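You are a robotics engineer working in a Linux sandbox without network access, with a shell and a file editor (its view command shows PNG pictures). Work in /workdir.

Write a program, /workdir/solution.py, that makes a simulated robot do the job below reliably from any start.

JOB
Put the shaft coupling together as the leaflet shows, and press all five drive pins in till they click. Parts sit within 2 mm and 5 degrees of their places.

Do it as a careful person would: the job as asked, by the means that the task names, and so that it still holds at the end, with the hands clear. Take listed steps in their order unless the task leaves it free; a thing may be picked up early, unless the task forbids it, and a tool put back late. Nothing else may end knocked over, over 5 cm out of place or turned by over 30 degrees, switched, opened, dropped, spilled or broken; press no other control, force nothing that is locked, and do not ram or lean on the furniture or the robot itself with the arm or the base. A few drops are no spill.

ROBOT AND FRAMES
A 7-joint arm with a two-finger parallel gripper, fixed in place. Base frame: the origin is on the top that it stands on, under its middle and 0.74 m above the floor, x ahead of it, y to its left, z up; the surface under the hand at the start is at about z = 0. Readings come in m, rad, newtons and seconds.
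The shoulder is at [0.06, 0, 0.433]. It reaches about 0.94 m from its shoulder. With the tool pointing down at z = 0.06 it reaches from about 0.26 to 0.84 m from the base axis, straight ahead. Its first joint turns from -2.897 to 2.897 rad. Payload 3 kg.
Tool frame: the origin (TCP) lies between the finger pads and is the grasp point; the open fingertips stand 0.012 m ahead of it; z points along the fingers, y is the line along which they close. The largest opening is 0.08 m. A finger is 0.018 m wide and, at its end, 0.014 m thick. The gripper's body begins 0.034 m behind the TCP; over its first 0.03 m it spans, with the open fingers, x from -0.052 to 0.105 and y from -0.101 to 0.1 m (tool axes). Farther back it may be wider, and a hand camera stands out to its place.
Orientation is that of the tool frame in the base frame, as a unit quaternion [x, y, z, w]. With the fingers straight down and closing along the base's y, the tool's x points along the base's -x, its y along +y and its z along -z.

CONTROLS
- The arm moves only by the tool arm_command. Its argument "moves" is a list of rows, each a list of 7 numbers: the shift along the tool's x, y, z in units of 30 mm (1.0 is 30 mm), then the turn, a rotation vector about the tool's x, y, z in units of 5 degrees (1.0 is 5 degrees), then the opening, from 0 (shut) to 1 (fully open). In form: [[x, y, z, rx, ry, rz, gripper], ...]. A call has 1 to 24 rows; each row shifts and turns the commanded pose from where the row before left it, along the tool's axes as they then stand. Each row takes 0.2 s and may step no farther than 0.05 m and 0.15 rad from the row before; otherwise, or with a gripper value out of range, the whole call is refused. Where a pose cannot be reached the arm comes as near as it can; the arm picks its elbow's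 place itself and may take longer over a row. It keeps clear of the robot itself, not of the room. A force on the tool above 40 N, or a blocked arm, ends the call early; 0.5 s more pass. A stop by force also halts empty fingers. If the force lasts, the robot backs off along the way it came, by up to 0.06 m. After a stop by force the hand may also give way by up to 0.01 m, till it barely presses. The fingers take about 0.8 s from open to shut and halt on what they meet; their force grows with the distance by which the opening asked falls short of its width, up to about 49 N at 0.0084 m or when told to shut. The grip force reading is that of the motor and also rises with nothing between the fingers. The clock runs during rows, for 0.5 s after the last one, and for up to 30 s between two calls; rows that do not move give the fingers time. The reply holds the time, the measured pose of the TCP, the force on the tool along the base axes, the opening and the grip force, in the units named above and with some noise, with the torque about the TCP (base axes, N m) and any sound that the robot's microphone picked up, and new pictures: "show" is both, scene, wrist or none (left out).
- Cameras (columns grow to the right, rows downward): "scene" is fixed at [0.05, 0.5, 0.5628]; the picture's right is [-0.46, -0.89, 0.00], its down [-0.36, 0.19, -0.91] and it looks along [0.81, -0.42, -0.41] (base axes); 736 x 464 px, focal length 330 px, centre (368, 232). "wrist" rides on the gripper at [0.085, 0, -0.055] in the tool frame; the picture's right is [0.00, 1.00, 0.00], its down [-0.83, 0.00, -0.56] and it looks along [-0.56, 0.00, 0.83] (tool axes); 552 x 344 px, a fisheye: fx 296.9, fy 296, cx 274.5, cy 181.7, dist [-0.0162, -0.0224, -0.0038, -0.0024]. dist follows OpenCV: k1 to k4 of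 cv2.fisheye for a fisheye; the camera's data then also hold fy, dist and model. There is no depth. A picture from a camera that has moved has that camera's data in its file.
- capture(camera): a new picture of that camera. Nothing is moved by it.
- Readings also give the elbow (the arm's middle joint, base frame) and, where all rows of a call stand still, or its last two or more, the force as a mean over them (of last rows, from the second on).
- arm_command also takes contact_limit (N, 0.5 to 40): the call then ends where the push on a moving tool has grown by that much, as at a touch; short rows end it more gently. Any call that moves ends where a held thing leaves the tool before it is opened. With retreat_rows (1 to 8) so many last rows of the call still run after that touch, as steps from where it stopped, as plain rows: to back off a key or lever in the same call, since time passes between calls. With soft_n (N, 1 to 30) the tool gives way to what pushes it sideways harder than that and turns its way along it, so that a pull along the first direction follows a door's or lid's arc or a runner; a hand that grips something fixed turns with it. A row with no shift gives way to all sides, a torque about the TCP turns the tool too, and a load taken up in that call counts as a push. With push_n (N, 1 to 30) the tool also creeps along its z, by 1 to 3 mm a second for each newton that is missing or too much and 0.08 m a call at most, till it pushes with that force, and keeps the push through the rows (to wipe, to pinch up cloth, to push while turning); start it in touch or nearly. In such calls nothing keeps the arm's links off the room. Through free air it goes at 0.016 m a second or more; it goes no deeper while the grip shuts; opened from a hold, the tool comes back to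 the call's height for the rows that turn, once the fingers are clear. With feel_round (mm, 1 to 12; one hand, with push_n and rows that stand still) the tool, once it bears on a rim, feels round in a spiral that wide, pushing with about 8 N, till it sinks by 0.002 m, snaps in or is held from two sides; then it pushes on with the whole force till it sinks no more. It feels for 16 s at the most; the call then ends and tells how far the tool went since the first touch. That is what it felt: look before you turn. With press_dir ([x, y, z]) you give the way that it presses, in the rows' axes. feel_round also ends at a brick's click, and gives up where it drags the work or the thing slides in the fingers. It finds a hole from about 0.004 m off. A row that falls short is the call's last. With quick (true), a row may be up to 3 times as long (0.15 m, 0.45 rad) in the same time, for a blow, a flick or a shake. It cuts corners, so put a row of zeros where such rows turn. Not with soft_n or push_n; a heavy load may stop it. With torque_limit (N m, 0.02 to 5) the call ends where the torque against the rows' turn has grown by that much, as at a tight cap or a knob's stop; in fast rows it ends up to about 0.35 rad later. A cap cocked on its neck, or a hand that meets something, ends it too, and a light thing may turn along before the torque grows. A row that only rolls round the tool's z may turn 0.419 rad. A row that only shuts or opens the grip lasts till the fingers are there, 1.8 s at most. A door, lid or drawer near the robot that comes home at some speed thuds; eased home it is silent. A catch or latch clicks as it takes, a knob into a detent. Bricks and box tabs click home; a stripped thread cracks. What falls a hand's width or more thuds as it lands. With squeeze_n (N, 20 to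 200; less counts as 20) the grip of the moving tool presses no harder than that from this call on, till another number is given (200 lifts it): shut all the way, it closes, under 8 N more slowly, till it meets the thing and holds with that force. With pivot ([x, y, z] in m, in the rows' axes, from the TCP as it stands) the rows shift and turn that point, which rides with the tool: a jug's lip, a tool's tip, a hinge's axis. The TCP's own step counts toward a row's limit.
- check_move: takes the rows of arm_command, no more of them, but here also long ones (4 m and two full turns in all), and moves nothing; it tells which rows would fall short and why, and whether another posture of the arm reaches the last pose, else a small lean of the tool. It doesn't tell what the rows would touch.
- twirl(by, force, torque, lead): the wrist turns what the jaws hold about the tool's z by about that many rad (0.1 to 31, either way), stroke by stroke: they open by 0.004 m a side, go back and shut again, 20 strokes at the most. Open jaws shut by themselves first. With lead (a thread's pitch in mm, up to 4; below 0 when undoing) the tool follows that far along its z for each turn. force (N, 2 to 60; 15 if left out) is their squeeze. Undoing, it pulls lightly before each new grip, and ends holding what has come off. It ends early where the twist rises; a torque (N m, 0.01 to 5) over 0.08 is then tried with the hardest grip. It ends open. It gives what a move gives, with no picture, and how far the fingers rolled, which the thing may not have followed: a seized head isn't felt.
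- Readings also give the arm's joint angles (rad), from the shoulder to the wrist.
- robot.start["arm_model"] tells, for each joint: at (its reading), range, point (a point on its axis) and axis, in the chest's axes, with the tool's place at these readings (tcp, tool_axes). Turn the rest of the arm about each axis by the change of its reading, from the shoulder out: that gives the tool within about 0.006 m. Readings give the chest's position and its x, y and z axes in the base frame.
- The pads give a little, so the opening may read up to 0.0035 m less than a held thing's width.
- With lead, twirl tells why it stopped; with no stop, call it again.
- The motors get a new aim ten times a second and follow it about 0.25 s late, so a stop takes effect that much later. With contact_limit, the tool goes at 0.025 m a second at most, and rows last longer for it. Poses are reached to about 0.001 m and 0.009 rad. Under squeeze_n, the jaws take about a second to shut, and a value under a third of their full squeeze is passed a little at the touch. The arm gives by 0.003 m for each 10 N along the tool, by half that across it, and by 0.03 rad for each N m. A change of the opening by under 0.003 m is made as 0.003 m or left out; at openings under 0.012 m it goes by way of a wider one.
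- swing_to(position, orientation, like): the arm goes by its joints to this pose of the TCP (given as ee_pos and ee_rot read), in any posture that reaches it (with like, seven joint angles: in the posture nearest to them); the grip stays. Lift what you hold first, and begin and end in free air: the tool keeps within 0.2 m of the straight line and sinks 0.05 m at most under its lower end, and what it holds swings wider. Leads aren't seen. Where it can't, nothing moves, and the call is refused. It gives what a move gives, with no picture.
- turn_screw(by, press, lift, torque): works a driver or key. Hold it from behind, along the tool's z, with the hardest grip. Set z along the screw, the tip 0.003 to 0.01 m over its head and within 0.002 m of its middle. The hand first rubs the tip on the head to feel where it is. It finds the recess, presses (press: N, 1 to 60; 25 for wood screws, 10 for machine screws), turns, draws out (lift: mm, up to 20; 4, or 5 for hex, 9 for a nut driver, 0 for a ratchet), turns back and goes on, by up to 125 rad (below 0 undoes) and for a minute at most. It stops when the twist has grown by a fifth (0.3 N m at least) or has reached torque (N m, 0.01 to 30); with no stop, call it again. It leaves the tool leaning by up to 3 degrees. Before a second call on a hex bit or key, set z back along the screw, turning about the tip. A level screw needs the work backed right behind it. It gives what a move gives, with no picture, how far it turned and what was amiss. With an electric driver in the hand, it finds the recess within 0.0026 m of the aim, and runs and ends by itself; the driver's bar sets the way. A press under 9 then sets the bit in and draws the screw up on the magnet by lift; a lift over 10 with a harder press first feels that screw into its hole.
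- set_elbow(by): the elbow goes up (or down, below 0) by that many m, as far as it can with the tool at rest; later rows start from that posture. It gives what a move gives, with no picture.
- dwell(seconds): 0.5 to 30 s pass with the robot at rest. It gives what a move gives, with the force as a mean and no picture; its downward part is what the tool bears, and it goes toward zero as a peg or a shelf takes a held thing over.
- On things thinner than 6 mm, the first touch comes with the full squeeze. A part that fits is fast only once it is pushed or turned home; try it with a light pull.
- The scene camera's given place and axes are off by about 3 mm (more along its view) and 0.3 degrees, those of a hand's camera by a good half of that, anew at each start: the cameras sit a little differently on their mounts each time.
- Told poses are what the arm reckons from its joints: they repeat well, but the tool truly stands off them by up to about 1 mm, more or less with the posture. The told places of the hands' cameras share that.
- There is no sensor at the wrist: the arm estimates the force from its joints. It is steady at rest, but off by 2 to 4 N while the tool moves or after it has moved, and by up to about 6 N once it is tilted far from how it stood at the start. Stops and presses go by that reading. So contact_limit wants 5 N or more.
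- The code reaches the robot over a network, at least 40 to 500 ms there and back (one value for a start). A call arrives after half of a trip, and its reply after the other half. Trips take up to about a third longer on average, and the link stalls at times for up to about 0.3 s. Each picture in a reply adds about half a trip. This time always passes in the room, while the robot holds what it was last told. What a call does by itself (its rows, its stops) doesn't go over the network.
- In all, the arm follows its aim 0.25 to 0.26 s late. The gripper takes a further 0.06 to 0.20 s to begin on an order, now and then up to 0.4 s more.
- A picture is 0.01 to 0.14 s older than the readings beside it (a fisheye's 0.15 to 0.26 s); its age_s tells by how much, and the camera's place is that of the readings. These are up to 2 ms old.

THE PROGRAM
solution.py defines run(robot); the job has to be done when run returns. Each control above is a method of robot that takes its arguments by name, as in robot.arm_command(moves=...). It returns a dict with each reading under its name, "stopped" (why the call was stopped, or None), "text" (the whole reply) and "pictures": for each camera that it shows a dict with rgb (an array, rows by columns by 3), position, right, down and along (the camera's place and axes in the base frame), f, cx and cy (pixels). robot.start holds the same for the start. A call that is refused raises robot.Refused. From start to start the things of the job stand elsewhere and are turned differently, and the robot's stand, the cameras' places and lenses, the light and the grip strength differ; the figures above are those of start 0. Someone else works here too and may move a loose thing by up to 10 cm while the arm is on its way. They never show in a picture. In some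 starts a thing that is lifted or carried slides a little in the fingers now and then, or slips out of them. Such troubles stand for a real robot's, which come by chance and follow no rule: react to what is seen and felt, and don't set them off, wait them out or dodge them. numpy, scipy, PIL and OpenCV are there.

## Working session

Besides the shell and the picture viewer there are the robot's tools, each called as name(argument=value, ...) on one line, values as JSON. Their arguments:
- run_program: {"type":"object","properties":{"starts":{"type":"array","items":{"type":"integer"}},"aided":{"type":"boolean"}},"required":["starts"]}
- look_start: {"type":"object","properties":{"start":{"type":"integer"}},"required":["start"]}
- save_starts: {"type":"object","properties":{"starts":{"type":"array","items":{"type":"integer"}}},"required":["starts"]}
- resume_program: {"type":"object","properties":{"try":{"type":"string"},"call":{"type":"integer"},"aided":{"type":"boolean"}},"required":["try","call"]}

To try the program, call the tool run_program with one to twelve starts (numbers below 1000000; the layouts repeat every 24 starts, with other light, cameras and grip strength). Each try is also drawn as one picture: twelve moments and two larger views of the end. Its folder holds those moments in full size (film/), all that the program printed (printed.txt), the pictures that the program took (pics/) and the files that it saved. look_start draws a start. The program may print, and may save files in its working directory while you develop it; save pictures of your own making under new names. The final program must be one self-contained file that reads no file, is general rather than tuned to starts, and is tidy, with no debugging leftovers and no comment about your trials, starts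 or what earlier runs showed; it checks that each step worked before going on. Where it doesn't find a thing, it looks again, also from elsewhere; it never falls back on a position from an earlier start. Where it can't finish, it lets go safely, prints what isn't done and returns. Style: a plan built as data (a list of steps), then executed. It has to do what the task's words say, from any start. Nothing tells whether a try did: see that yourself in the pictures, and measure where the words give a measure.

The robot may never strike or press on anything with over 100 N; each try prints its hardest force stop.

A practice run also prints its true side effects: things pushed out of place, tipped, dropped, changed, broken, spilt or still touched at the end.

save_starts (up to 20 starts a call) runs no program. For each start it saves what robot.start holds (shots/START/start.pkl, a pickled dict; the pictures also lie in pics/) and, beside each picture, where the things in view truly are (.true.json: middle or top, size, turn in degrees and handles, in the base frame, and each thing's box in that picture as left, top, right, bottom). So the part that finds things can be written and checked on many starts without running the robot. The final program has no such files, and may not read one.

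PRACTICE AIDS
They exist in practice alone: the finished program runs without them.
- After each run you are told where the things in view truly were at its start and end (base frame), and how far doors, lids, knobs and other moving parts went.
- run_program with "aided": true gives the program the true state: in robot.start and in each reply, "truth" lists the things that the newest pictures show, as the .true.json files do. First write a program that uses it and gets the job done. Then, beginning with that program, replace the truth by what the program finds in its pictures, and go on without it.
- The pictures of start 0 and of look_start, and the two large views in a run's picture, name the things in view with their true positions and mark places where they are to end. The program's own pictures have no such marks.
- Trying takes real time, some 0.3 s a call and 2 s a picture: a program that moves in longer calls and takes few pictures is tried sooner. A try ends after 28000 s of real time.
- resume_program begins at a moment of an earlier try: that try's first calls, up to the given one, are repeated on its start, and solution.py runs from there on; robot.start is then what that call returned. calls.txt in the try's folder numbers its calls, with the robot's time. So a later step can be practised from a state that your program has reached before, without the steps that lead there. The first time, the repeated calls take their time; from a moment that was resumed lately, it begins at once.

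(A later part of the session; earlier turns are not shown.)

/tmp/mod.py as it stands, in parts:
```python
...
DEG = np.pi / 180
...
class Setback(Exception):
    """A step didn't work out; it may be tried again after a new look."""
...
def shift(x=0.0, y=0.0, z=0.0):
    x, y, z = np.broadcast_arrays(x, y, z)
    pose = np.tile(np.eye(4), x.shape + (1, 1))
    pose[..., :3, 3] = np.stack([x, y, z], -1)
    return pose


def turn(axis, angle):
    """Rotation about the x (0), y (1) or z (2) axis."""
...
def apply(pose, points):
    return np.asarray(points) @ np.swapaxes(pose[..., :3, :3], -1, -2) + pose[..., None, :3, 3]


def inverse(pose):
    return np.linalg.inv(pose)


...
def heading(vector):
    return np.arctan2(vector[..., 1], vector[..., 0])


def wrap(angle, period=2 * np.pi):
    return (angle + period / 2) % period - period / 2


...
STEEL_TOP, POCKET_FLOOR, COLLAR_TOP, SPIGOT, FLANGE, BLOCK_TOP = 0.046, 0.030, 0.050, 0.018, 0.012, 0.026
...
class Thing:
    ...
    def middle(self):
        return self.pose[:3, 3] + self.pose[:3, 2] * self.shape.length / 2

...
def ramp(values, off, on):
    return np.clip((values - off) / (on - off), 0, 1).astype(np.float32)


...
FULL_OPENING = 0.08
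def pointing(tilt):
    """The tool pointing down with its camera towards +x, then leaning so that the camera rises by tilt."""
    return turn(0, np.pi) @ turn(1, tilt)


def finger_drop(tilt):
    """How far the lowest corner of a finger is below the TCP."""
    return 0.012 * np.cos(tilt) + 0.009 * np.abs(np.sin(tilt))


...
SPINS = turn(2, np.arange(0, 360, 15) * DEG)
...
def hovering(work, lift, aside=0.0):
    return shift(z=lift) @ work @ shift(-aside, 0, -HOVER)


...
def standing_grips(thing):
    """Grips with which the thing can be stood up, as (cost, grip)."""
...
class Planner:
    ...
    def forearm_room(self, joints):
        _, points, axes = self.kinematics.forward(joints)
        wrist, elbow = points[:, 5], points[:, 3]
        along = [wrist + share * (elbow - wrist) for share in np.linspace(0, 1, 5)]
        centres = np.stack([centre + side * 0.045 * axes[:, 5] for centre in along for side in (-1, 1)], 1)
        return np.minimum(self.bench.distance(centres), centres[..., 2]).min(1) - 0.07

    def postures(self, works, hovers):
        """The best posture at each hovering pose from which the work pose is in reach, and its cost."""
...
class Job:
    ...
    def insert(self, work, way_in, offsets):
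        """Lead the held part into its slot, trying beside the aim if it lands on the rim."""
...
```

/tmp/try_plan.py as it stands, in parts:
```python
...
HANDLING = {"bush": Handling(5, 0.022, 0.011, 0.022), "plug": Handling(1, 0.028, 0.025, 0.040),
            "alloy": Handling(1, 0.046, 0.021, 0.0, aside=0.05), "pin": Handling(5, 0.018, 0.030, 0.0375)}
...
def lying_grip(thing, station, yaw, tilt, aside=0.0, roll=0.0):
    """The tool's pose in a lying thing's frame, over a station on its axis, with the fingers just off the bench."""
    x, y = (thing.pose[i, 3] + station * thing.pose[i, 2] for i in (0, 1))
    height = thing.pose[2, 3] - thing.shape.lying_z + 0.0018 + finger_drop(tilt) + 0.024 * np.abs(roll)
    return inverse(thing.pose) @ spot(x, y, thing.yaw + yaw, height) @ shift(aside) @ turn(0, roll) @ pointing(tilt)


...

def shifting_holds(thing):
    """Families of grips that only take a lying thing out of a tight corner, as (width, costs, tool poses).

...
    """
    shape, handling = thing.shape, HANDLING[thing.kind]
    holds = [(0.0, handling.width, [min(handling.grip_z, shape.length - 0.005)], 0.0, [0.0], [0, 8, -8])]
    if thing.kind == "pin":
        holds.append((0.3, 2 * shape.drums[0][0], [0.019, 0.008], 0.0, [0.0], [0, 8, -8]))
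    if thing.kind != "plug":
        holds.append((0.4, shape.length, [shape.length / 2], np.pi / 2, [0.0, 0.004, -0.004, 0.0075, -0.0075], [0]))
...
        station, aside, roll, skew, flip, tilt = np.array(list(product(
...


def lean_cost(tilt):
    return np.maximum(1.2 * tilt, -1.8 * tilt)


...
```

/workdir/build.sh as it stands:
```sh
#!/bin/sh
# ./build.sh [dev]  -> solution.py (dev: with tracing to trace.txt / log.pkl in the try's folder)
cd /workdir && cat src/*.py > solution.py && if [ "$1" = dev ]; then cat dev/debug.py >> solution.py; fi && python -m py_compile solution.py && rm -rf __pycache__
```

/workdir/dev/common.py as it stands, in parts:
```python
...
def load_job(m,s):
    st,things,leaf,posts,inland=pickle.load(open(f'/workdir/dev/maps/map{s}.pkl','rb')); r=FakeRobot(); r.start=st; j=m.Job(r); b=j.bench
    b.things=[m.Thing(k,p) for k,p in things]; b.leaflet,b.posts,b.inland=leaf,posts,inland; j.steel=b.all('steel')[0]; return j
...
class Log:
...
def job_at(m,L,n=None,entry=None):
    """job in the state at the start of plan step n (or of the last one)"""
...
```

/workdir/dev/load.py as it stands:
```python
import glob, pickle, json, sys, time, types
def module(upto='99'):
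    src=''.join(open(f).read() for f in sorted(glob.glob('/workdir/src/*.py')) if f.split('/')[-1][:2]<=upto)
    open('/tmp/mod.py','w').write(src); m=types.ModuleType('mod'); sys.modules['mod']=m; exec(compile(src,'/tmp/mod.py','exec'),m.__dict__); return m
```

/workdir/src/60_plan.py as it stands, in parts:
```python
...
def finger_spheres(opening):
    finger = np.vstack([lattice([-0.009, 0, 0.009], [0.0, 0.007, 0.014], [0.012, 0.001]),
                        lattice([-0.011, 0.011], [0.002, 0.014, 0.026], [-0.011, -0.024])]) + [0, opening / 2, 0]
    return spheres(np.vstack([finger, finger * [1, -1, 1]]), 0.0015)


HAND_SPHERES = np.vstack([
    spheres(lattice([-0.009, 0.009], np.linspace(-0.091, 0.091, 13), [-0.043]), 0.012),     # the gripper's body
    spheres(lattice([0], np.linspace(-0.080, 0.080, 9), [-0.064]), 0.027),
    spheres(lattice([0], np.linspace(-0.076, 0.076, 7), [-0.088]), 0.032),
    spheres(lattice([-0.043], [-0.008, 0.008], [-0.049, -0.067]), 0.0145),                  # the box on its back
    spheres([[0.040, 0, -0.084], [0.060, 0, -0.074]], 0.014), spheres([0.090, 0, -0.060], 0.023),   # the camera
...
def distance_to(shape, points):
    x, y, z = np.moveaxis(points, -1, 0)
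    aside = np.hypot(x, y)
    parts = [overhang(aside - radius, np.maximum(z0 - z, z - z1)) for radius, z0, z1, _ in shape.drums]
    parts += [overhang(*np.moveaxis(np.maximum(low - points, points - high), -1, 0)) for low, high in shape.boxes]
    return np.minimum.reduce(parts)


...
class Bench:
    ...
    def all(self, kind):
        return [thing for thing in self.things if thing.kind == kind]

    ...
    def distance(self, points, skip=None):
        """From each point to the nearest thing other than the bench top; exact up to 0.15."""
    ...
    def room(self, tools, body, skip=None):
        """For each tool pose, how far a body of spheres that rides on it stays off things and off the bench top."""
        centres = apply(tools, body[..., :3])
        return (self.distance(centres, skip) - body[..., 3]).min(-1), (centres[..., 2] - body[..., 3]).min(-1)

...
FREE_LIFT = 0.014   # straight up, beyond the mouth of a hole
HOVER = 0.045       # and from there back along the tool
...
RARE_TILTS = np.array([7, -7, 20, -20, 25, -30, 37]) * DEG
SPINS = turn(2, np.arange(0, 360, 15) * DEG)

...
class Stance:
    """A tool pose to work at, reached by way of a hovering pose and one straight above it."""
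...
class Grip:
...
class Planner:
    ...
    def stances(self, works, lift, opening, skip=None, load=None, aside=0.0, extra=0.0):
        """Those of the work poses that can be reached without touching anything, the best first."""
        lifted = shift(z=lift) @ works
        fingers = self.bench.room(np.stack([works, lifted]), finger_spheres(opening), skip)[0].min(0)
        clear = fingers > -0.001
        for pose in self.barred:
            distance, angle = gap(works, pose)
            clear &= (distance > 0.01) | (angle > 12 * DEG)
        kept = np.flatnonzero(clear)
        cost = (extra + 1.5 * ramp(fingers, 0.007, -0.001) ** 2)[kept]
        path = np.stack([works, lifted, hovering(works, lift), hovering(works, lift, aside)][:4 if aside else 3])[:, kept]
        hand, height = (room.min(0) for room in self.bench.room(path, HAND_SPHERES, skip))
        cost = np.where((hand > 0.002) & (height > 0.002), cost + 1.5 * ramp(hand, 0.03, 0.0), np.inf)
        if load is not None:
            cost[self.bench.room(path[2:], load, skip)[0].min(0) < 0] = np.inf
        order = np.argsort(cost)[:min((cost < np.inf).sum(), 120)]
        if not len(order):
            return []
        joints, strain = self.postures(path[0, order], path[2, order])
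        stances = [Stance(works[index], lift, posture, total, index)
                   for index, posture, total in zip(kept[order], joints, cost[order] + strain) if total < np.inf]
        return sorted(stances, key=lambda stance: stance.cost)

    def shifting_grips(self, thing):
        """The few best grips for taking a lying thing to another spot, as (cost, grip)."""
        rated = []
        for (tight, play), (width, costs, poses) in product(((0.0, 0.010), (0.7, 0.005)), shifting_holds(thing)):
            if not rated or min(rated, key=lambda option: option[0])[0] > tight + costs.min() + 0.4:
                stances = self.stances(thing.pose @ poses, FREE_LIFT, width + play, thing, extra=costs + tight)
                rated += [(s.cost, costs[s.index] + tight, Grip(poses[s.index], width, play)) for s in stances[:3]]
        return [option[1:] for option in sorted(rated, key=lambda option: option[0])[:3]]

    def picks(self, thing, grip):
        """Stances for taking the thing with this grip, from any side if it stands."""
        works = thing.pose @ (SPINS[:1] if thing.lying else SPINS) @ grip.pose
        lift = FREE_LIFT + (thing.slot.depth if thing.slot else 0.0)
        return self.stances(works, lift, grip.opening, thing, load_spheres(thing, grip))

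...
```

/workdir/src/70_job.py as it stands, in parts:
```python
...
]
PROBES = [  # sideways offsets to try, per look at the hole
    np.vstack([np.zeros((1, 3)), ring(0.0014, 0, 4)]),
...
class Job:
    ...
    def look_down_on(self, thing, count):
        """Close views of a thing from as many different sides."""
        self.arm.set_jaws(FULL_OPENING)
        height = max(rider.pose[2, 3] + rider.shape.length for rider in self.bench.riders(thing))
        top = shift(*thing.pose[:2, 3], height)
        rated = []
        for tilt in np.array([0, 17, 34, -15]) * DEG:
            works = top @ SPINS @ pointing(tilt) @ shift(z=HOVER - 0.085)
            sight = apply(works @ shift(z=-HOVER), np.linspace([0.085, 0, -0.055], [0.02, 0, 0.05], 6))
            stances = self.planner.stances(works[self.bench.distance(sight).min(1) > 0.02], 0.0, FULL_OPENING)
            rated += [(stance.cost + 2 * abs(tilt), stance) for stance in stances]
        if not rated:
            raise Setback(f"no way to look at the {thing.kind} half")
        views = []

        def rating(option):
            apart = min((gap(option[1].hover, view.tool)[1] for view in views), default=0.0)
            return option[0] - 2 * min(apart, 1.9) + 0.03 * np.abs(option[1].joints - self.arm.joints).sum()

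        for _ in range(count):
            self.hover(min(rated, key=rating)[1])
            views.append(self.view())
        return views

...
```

View /workdir/pics/a.png

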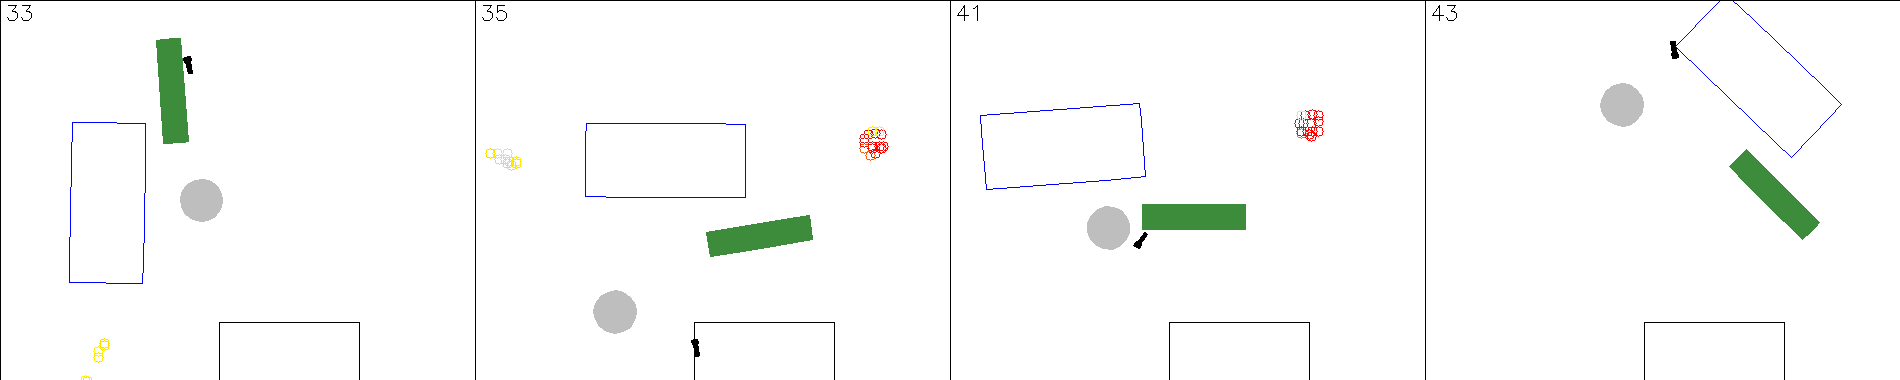

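```bash
cd /workdir && python - <<'E'
s=open('src/60_plan.py').read()
old=s[s.index('def shifting_holds(thing):'):s.index('def lean_cost(tilt):')]
s=s.replace(old,'''def shifting_holds(thing):
    """Families of grips that only take a lying thing out of a tight corner, as (width, costs, tool poses).

    The plain ones come first. In the askew ones the closing jaws turn the thing straight.
    """
    shape, handling = thing.shape, HANDLING[thing.kind]
    holds = [(0.0, handling.width, [min(handling.grip_z, shape.length - 0.005)], 0.0, [0.0], [0, 8, -8])]
    if thing.kind == "pin":
        holds.append((0.3, 2 * shape.drums[0][0], [0.019, 0.008], 0.0, [0.0], [0, 8, -8]))
    if thing.kind != "plug":
        holds.append((0.4, shape.length, [shape.length / 2], np.pi / 2, [0.0, 0.004, -0.004, 0.0075, -0.0075], [0]))
    for askew, (cost, width, stations, yaw, asides, rolls) in product((False, True), holds):
        skews, rolls, step = ([0, 12, -12], rolls, 7.5) if not askew else (
            ([0, 7, -7, 18, -18], [0, 10, -10], 3.75) if yaw else ([0, 20, -20, 32, -32], [0, 10, -10, 20, -20], 7.5))
        station, aside, roll, skew, flip, tilt = np.array(list(product(
            stations, asides, np.multiply(rolls, DEG), np.multiply(skews, DEG), (0.0, np.pi),
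            np.arange(-30 if askew else -22.5, 46, step) * DEG))).T
        costs = cost + 1.5 * askew + lean_cost(tilt) + 50 * np.abs(aside) + 5 * np.abs(roll) + 3 * np.abs(skew)
        yield (width + 0.004 * askew * (not yaw), costs, lying_grip(thing, station, yaw + flip + skew, tilt, aside, roll))


''')
open('/tmp/try_plan.py','w').write(s)
E
grep -n "\.width" src/*.py | cut -c1-170
```

```text
src/60_plan.py:174:        return self.width + self.play
src/60_plan.py:216:        return [(cost, Grip(lying_grip(thing, handling.grip_z, np.pi, tilt * DEG), handling.width))
src/60_plan.py:220:             Grip(shift(z=handling.finger_z + higher + finger_drop(tilt)) @ pointing(tilt), handling.width))
src/60_plan.py:227:    holds = [(0.0, handling.width, [min(handling.grip_z, shape.length - 0.005)], 0.0, [0.0], [0, 8, -8])]
src/70_job.py:274:        return -0.004 < self.arm.opening - self.grip.width < 0.003
src/70_job.py:343:        self.arm.set_jaws(self.grip.width + 0.010)
```

```bash
cd /workdir && export OMP_NUM_THREADS=1; python - <<'E'
s=open('src/60_plan.py').read()
old=s[s.index('def shifting_holds(thing):'):s.index('def lean_cost(tilt):')]
s=s.replace(old,'''def shifting_holds(thing):
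    """Families of grips that only take a lying thing out of a tight corner, as (width, costs, tool poses).

    They go across the thing or onto its ends; where they are askew, the closing jaws turn it straight.
    """
    def either_way(values):
        return np.union1d(values, np.negative(values))

    shape, handling = thing.shape, HANDLING[thing.kind]
    across = [(0.0, handling.width, [min(handling.grip_z, shape.length - 0.005)], 0.0, [0.0], [0, 8])]
    if thing.kind == "pin":
        across.append((0.3, 2 * shape.drums[0][0], [0.019, 0.008], 0.0, [0.0], [0, 8]))
    ends = [(0.4, shape.length, [shape.length / 2], np.pi / 2, [0.0, 0.004, 0.0075], [0])] * (thing.kind != "plug")
    for holds, extra, skews, tilt_step in ((across + ends, 0.0, [0, 12], 7.5), (ends, 1.2, [0, 6, 12, 20], 2.5),
                                           (across, 1.2, [6, 20, 30, 40], 7.5)):
        for cost, width, stations, yaw, asides, rolls in holds:
            station, aside, roll, skew, flip, tilt = np.array(list(product(
                stations, either_way(asides), either_way(rolls) * DEG, either_way(skews) * DEG, (0.0, np.pi),
                np.arange(-22.5, 46, tilt_step) * DEG))).T
            yield (width, cost + extra + lean_cost(tilt) + 50 * np.abs(aside) + 5 * np.abs(roll) + 3 * np.abs(skew),
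                   lying_grip(thing, station, yaw + flip + skew, tilt, aside, roll))


''')
old=s[s.index('    def shifting_grips(self, thing):'):s.index('    def picks(self, thing, grip):')]
s=s.replace(old,'''    def shifting_grips(self, thing):
        """The few best grips for taking a lying thing to another spot, as (cost, grip)."""
        rated = []
        for (width, costs, poses), (extra, play) in product(shifting_holds(thing), PLAYS):
            if not rated or min(option[0] for option in rated) > extra + costs.min() + 0.4:
                straddles = distance_to(thing.shape, apply(poses, finger_spheres(width + play)[:, :3])).min(1) > 0.0005
                costs, poses = costs[straddles] + extra, poses[straddles]
                stances = self.stances(thing.pose @ poses, FREE_LIFT, width + play, thing, extra=costs)
                rated += [(s.cost, costs[s.index], Grip(poses[s.index], width, play)) for s in stances[:3]]
        return [option[1:] for option in sorted(rated, key=lambda option: option[0])[:3]]

''')
s=s.replace("SPINS = turn(2","PLAYS = [(0.0, 0.010), (0.7, 0.005), (0.8, 0.020)]     # cost, and by how much the open jaws are wider than the thing\nSPINS = turn(2")
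open('src/60_plan.py','w').write(s)
E
cat > /tmp/a.py <<'E'
import sys; sys.path.insert(0,'/workdir/dev')
from common import *
m=module('70'); globals().update(m.__dict__)
def show(j,pin):
    b=j.bench; t0=time.time(); G=j.planner.shifting_grips(pin); print('time',round(time.time()-t0,1))
    for c,g in G:
        W=pin.pose@g.pose
        print('  ',round(c,2),g.width,g.play,'fingers',b.room(W,finger_spheres(g.opening),pin)[0]*1000,'hand',b.room(W,HAND_SPHERES,pin)[0]*1000,'tilt',np.degrees(np.arcsin(W[2,0])).round(),'skew',(wrap(heading(W[:3,1])-pin.yaw,np.pi/2)/DEG).round())
L=Log(m,'013_start45'); j=job_at(m,L,17); pin=[p for p in j.bench.all('pin') if not p.slot][0]; show(j,pin)
j=job_at(m,L,2); pin=max(j.bench.all('pin'),key=lambda p:p.middle[0]); show(j,pin)
for s,pose in pickle.load(open('/tmp/fails.pkl','rb')):
    j=load_job(m,s); b=j.bench; b.things=[t for t in b.things if t.kind in('steel','block')]+[Thing('alloy',j.steel.pose@shift(z=COLLAR_TOP)),Thing('pin',pose)]; print(s); show(j,b.things[-1])
E
python /tmp/a.py
```

```text
time 11.1
   2.85 0.043 0.01 fingers 7.407561857616081 hand 4.052647640930314 tilt 0.0 skew -20.0
   2.93 0.043 0.01 fingers 7.364474102374728 hand 4.2373476989533 tilt -2.0 skew -20.0
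   3.02 0.043 0.01 fingers 10.329634236240908 hand 4.994421156888442 tilt 0.0 skew -20.0
time 1.7
   0.6 0.043 0.01 fingers 14.701817451170033 hand 4.267041664995584 tilt 0.0 skew -0.0
   0.78 0.043 0.01 fingers 13.81278495241087 hand 4.8000000261466464 tilt 0.0 skew -0.0
   1.23 0.043 0.01 fingers 7.8563477743300005 hand 4.016081137508615 tilt 0.0 skew 12.0
33
time 3.2
35
time 4.4
41
time 2.9
   3.28 0.043 0.01 fingers 1.0836004425205255 hand 6.004542299961103 tilt 12.0 skew -20.0
   3.92 0.018 0.01 fingers 4.652462845935377 hand 7.180558663007686 tilt 30.0 skew -40.0
   3.23 0.043 0.01 fingers 0.4235418726193942 hand 4.897327808803847 tilt 10.0 skew -20.0
43
time 4.7
   4.25 0.018 0.01 fingers 0.03467313457467111 hand 18.67735762937177 tilt 37.0 skew -30.0
   4.1 0.018 0.01 fingers -0.4808892177071635 hand 15.871148406412399 tilt 30.0 skew -30.0
   4.94 0.018 0.01 fingers 0.3241414841658346 hand 21.635548965243814 tilt 44.0 skew -40.0
```

```bash
cd /workdir && export OMP_NUM_THREADS=1; cat > /tmp/a.py <<'E'
import sys; sys.path.insert(0,'/workdir/dev')
from common import *
m=module('70'); globals().update(m.__dict__)
L=Log(m,'013_start46'); j=job_at(m,L,2); b=j.bench; t=max(b.all('bush'),key=lambda p:p.middle[0])
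b.things=[x for x in b.things if x.kind!='bush' or x is t]
print(apply(inverse(b.leaflet),[t.middle]))
for c,g in standing_grips(t)[:13]:
    W=t.pose@SPINS@g.pose; h=b.room(W,HAND_SPHERES,t)[0]; q,cost=j.planner.postures(W,hovering(W,FREE_LIFT))
    ok=np.flatnonzero((h>0)&(cost<np.inf))
    print(round(c,1),np.degrees(np.arcsin(g.pose[2,0])).round(),[(int(i*15),int(h[i]*1000),round(cost[i],1),int(j.planner.forearm_room(q[i][None])[0]*1000),round(q[i][3],2)) for i in ok][:5])
E
python /tmp/a.py | sed 's/np.float64//g'; grep -B3 -A12 "no way to take" runs/013_start46/trace.txt | cut -c1-200 | grep -E "PLAN|SETBACK|REFUSED"
```

```text
[[0.07 0.26 0.01]]
0.0 0.0 []
0.3 15.0 []
0.5 -15.0 []
0.6 30.0 []
0.8 -25.0 [(90, 6, (3.5), 79, (0.83))]
0.9 45.0 [(285, 1, (1.4), 79, (1.0))]
2.1 7.0 []
2.2 -7.0 [(75, 1, (3.4), 45, (0.87))]
2.4 20.0 []
2.6 -20.0 [(90, 2, (2.6), 71, (0.88))]
2.5 25.0 []
2.9 -30.0 []
2.8 37.0 []
```

```bash
cd /workdir && export OMP_NUM_THREADS=1; cat > /tmp/a.py <<'E'
import sys; sys.path.insert(0,'/workdir/dev')
from common import *
m=module('70'); globals().update(m.__dict__)
L=Log(m,'013_start46'); j=job_at(m,L,2); b=j.bench; t=max(b.all('bush'),key=lambda p:p.middle[0])
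b.things=[x for x in b.things if x.kind!='bush' or x is t]
S=turn(2,np.arange(0,360,5)*DEG)
for tilt in (-35,-30,-25,-20,-15,-7,0,7,15,20,25,30,37,45):
    g=shift(z=.011+finger_drop(tilt*DEG))@pointing(tilt*DEG)
    W=t.pose@S@g; h,z=b.room(W,HAND_SPHERES,t); q,cost=j.planner.postures(W,hovering(W,FREE_LIFT))
    ok=np.flatnonzero((h>0)&(cost<np.inf))
    print(tilt,round(z[0]*1000),[(int(i*5),int(h[i]*1000),float(round(cost[i],1))) for i in ok][:7])
E
python /tmp/a.py
```

```text
-35 1 [(100, 1, 2.3)]
-30 10 [(95, 4, 2.6)]
-25 19 [(90, 6, 3.5), (95, 1, 2.2)]
-20 28 [(90, 2, 2.6)]
-15 37 [(85, 4, 3.1)]
-7 50 [(70, 0, 4.3), (75, 1, 3.4), (80, 2, 2.9)]
0 54 []
7 53 []
15 47 []
20 42 []
25 37 []
30 32 []
37 25 [(280, 2, 1.6)]
45 16 [(280, 6, 2.3), (285, 1, 1.4)]
```

```bash
cd /workdir && export OMP_NUM_THREADS=1; python - <<'E'
s=open('src/60_plan.py').read()
s=s.replace("SPINS = turn(2, np.arange(0, 360, 15) * DEG)","SPINS = turn(2, np.arange(0, 360, 10) * DEG)")
old=s[s.index('        path = np.stack([works, lifted, hovering'):s.index('    def shifting_grips(self, thing):')]
s=s.replace(old,'''        path = np.stack([works, lifted, hovering(works, lift)] + [hovering(works, lift, aside)] * (aside > 0))[:, kept]
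        hand, height = (room.min(0) for room in self.bench.room(path, HAND_SPHERES, skip))
        cost += 1.5 * ramp(hand, 0.03, 0.0) + 4 * ramp(hand, 0.003, -0.003)
        cost[(hand < -0.003) | (height < 0.002)] = np.inf
        if load is not None:
            cost[self.bench.room(path[2:], load, skip)[0].min(0) < 0] = np.inf
        ranked = np.argsort(cost)[:min((cost < np.inf).sum(), 720)]
        for first in range(0, len(ranked), 120):
            batch = ranked[first:first + 120]
            joints, strain = self.postures(path[0, batch], path[2, batch])
            stances = [Stance(works[index], lift, posture, total, index)
                       for index, posture, total in zip(kept[batch], joints, cost[batch] + strain) if total < np.inf]
            if stances:
                return sorted(stances, key=lambda stance: stance.cost)
        return []

''')
open('src/60_plan.py','w').write(s)

s=open('src/70_job.py').read()
old=s[s.index('        for tilt in np.array([0, 17, 34, -15]) * DEG:'):s.index('        if not rated:\n            raise Setback(f"no way to look')]
s=s.replace(old,'''        for back, tilts in ((0.085, [0, 17, 34, -15]), (0.125, [0, 25, 45, -20, -35])):
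            for tilt in np.multiply(tilts, DEG) if not rated else []:
                works = top @ SPINS @ pointing(tilt) @ shift(z=HOVER - back)
                sight = apply(works @ shift(z=-HOVER), np.linspace([0.085, 0, -0.055], [0.02, 0, back - 0.035], 6))
                stances = self.planner.stances(works[self.bench.distance(sight).min(1) > 0.02], 0.0, FULL_OPENING)
                rated += [(stance.cost + 2 * abs(tilt), stance) for stance in stances]
''')
open('src/70_job.py','w').write(s)
E
cat > /tmp/a.py <<'E'
import sys; sys.path.insert(0,'/workdir/dev')
from common import *
m=module('70'); globals().update(m.__dict__)
L=Log(m,'013_start25'); j=job_at(m,L,8); b=j.bench; t=b.all('alloy')[0]
top=shift(*t.pose[:2,3],.038)
for back,tilts in ((0.085, [0, 17, 34, -15]), (0.125, [0, 25, 45, -20, -35])):
  for tilt in np.multiply(tilts,DEG):
    works = top @ SPINS @ pointing(tilt) @ shift(z=HOVER - back)
    sight = apply(works @ shift(z=-HOVER), np.linspace([0.085, 0, -0.055], [0.02, 0, back - 0.035], 6))
    ok=b.distance(sight).min(1) > 0.02
    st=j.planner.stances(works[ok],0.0,FULL_OPENING); print(back,round(tilt/DEG),ok.sum(),[(int(heading(s.work[:3,0])/DEG),round(float(s.cost),1)) for s in st[:5]])
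for c,g in standing_grips(t)[:13]: print(round(c,1),np.degrees(np.arcsin(g.pose[2,0])).round(),[(int(s.index*10),round(float(s.cost),1)) for s in j.planner.picks(t,g)[:4]])
E
python /tmp/a.py
```

```text
0.085 0 24 []
0.085 17 32 []
0.085 34 36 [(160, 2.8)]
0.085 -15 21 []
0.125 0 24 []
0.125 25 36 []
0.125 45 27 [(160, 0.4), (150, 0.5), (170, 0.5), (140, 0.5), (180, 0.6)]
0.125 -20 21 []
0.125 -35 21 [(-19, 1.7), (-30, 1.8), (-10, 1.9)]
0.0 0.0 []
0.3 15.0 []
0.5 -15.0 []
0.6 30.0 []
0.8 -25.0 []
0.9 45.0 [(160, 1.5), (170, 1.6), (180, 1.9), (150, 2.0)]
2.1 7.0 []
2.2 -7.0 []
2.4 20.0 []
2.6 -20.0 []
2.5 25.0 []
2.9 -30.0 []
2.8 37.0 [(180, 4.3), (170, 5.9), (150, 6.1), (160, 6.2)]
```

```bash
cd /workdir && export OMP_NUM_THREADS=1; python - <<'E'
s=open('src/70_job.py').read()
old=s[s.index('        for back, tilts in ((0.085'):s.index('        if not rated:\n            raise Setback(f"no way to look')]
s=s.replace(old,'''        for cost, back, tilt in LOOKS:
            works = top @ SPINS @ pointing(tilt * DEG) @ shift(z=HOVER - back)
            sight = apply(works @ shift(z=-HOVER), np.linspace([0.085, 0, -0.055], [0.02, 0, back - 0.035], 6))
            stances = self.planner.stances(works[self.bench.distance(sight).min(1) > 0.02], 0.0, FULL_OPENING)
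            rated += [(stance.cost + cost, stance) for stance in stances]
''')
s=s.replace("PROBES = [","""LOOKS = [   # for close views: cost, distance from the TCP to the thing, lean (degrees)
    (0.0, 0.085, 0), (0.6, 0.085, 17), (1.2, 0.085, 34), (0.5, 0.085, -15),
    (2.0, 0.125, 0), (2.4, 0.125, 25), (2.8, 0.125, 45), (3.2, 0.125, -30),
]
PROBES = [""")
open('src/70_job.py','w').write(s)
E
./build.sh dev; cd dev; (timeout 560 python t_plan.py 45 46 47 > /tmp/p1.txt & timeout 560 python t_plan.py 24 43 37 > /tmp/p2.txt; wait); cat /tmp/p1.txt /tmp/p2.txt
```

```text
45  p:0.3+1.1/45v12 p:0.8+1.1/45v11 p:1.2+0.9/45v11 p:1.8+0.3/45v21 p>B43:1.3+0.0/0v11 p:0.1+0.0/45v10 37s
46  b:3.5+1.5/45 p>B12:0.1+0.0/7v11 p:0.5+1.4/45v01 p>B18:0.7+0.0/-0v01 p:0.1+0.8/45v11 p>B43:0.9+0.0/-0v11 p:0.1+0.2/45v11 p>B12:1.6+0.0/-0v01 p:0.1+0.2/45v10 p>B43:1.6+0.0/0v10 p:0.1+0.0/45v11 107s
47  a>B46:0.1+0.0/45v01 p>B18:0.0+0.0/-0 p>H:0.4+0.0/45 p:0.1+0.2/-25 p>B18:0.9+0.0/-0 p:0.4+2.0/45v01 p>B12:0.9+0.1/-0v10 p:0.5+0.6/45v01 p>B43:1.0+0.0/0v11 p:0.0+0.1/45v10 p>B12:0.5+0.0/0 p:0.0+0.0/45v10 62s
24  p>H:1.0+0.2/45v01 p:0.0+0.5/0 p>B43:0.4+0.0/-15v01 p:0.2+2.2/45v11 p>B43:0.6+0.0/-0v10 p:0.4+0.6/45v11 p>B43:0.7+0.0/0v10 p:0.2+0.4/45v10 p>B43:1.6+0.1/7 p:0.2+0.2/45v11 49s
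43  b:2.2+1.0/-25v01 p:0.3+2.1/35 p>B12:1.0+0.1/15v01 p:0.6+2.2/45v11 p>B18:0.2+0.0/0 p:0.1+1.1/45v11 p>B18:0.0+0.0/0v10 p:0.4+0.7/45v01 p>B18:1.1+0.1/-7 p:0.1+0.2/45v10 63s
37  b:1.9+1.4/30v01 p:0.4+2.4/45v11 p:1.0+1.8/45v12 p>B18:0.6+0.0/0v11 p:0.4+1.0/45v01 p>B43:0.5+0.0/-0 p:0.4+0.5/45 p>B43:0.6+0.0/7v10 p:0.2+0.3/45v12 42s
```

```bash
cd /workdir
./build.sh dev && grep -c "bear_down\|swing_along\|LOOKS\|PLAYS" solution.py && tail -3 solution.py
```

```text
9
    except Exception: _say(_tb.format_exc()); print(_tb.format_exc()[-600:])
    finally:
        _say('END cpu', round(_time.process_time()), 'real', round(_time.time() - _T0)); _pk.dump(_LOG, open('log.pkl', 'wb'))
```

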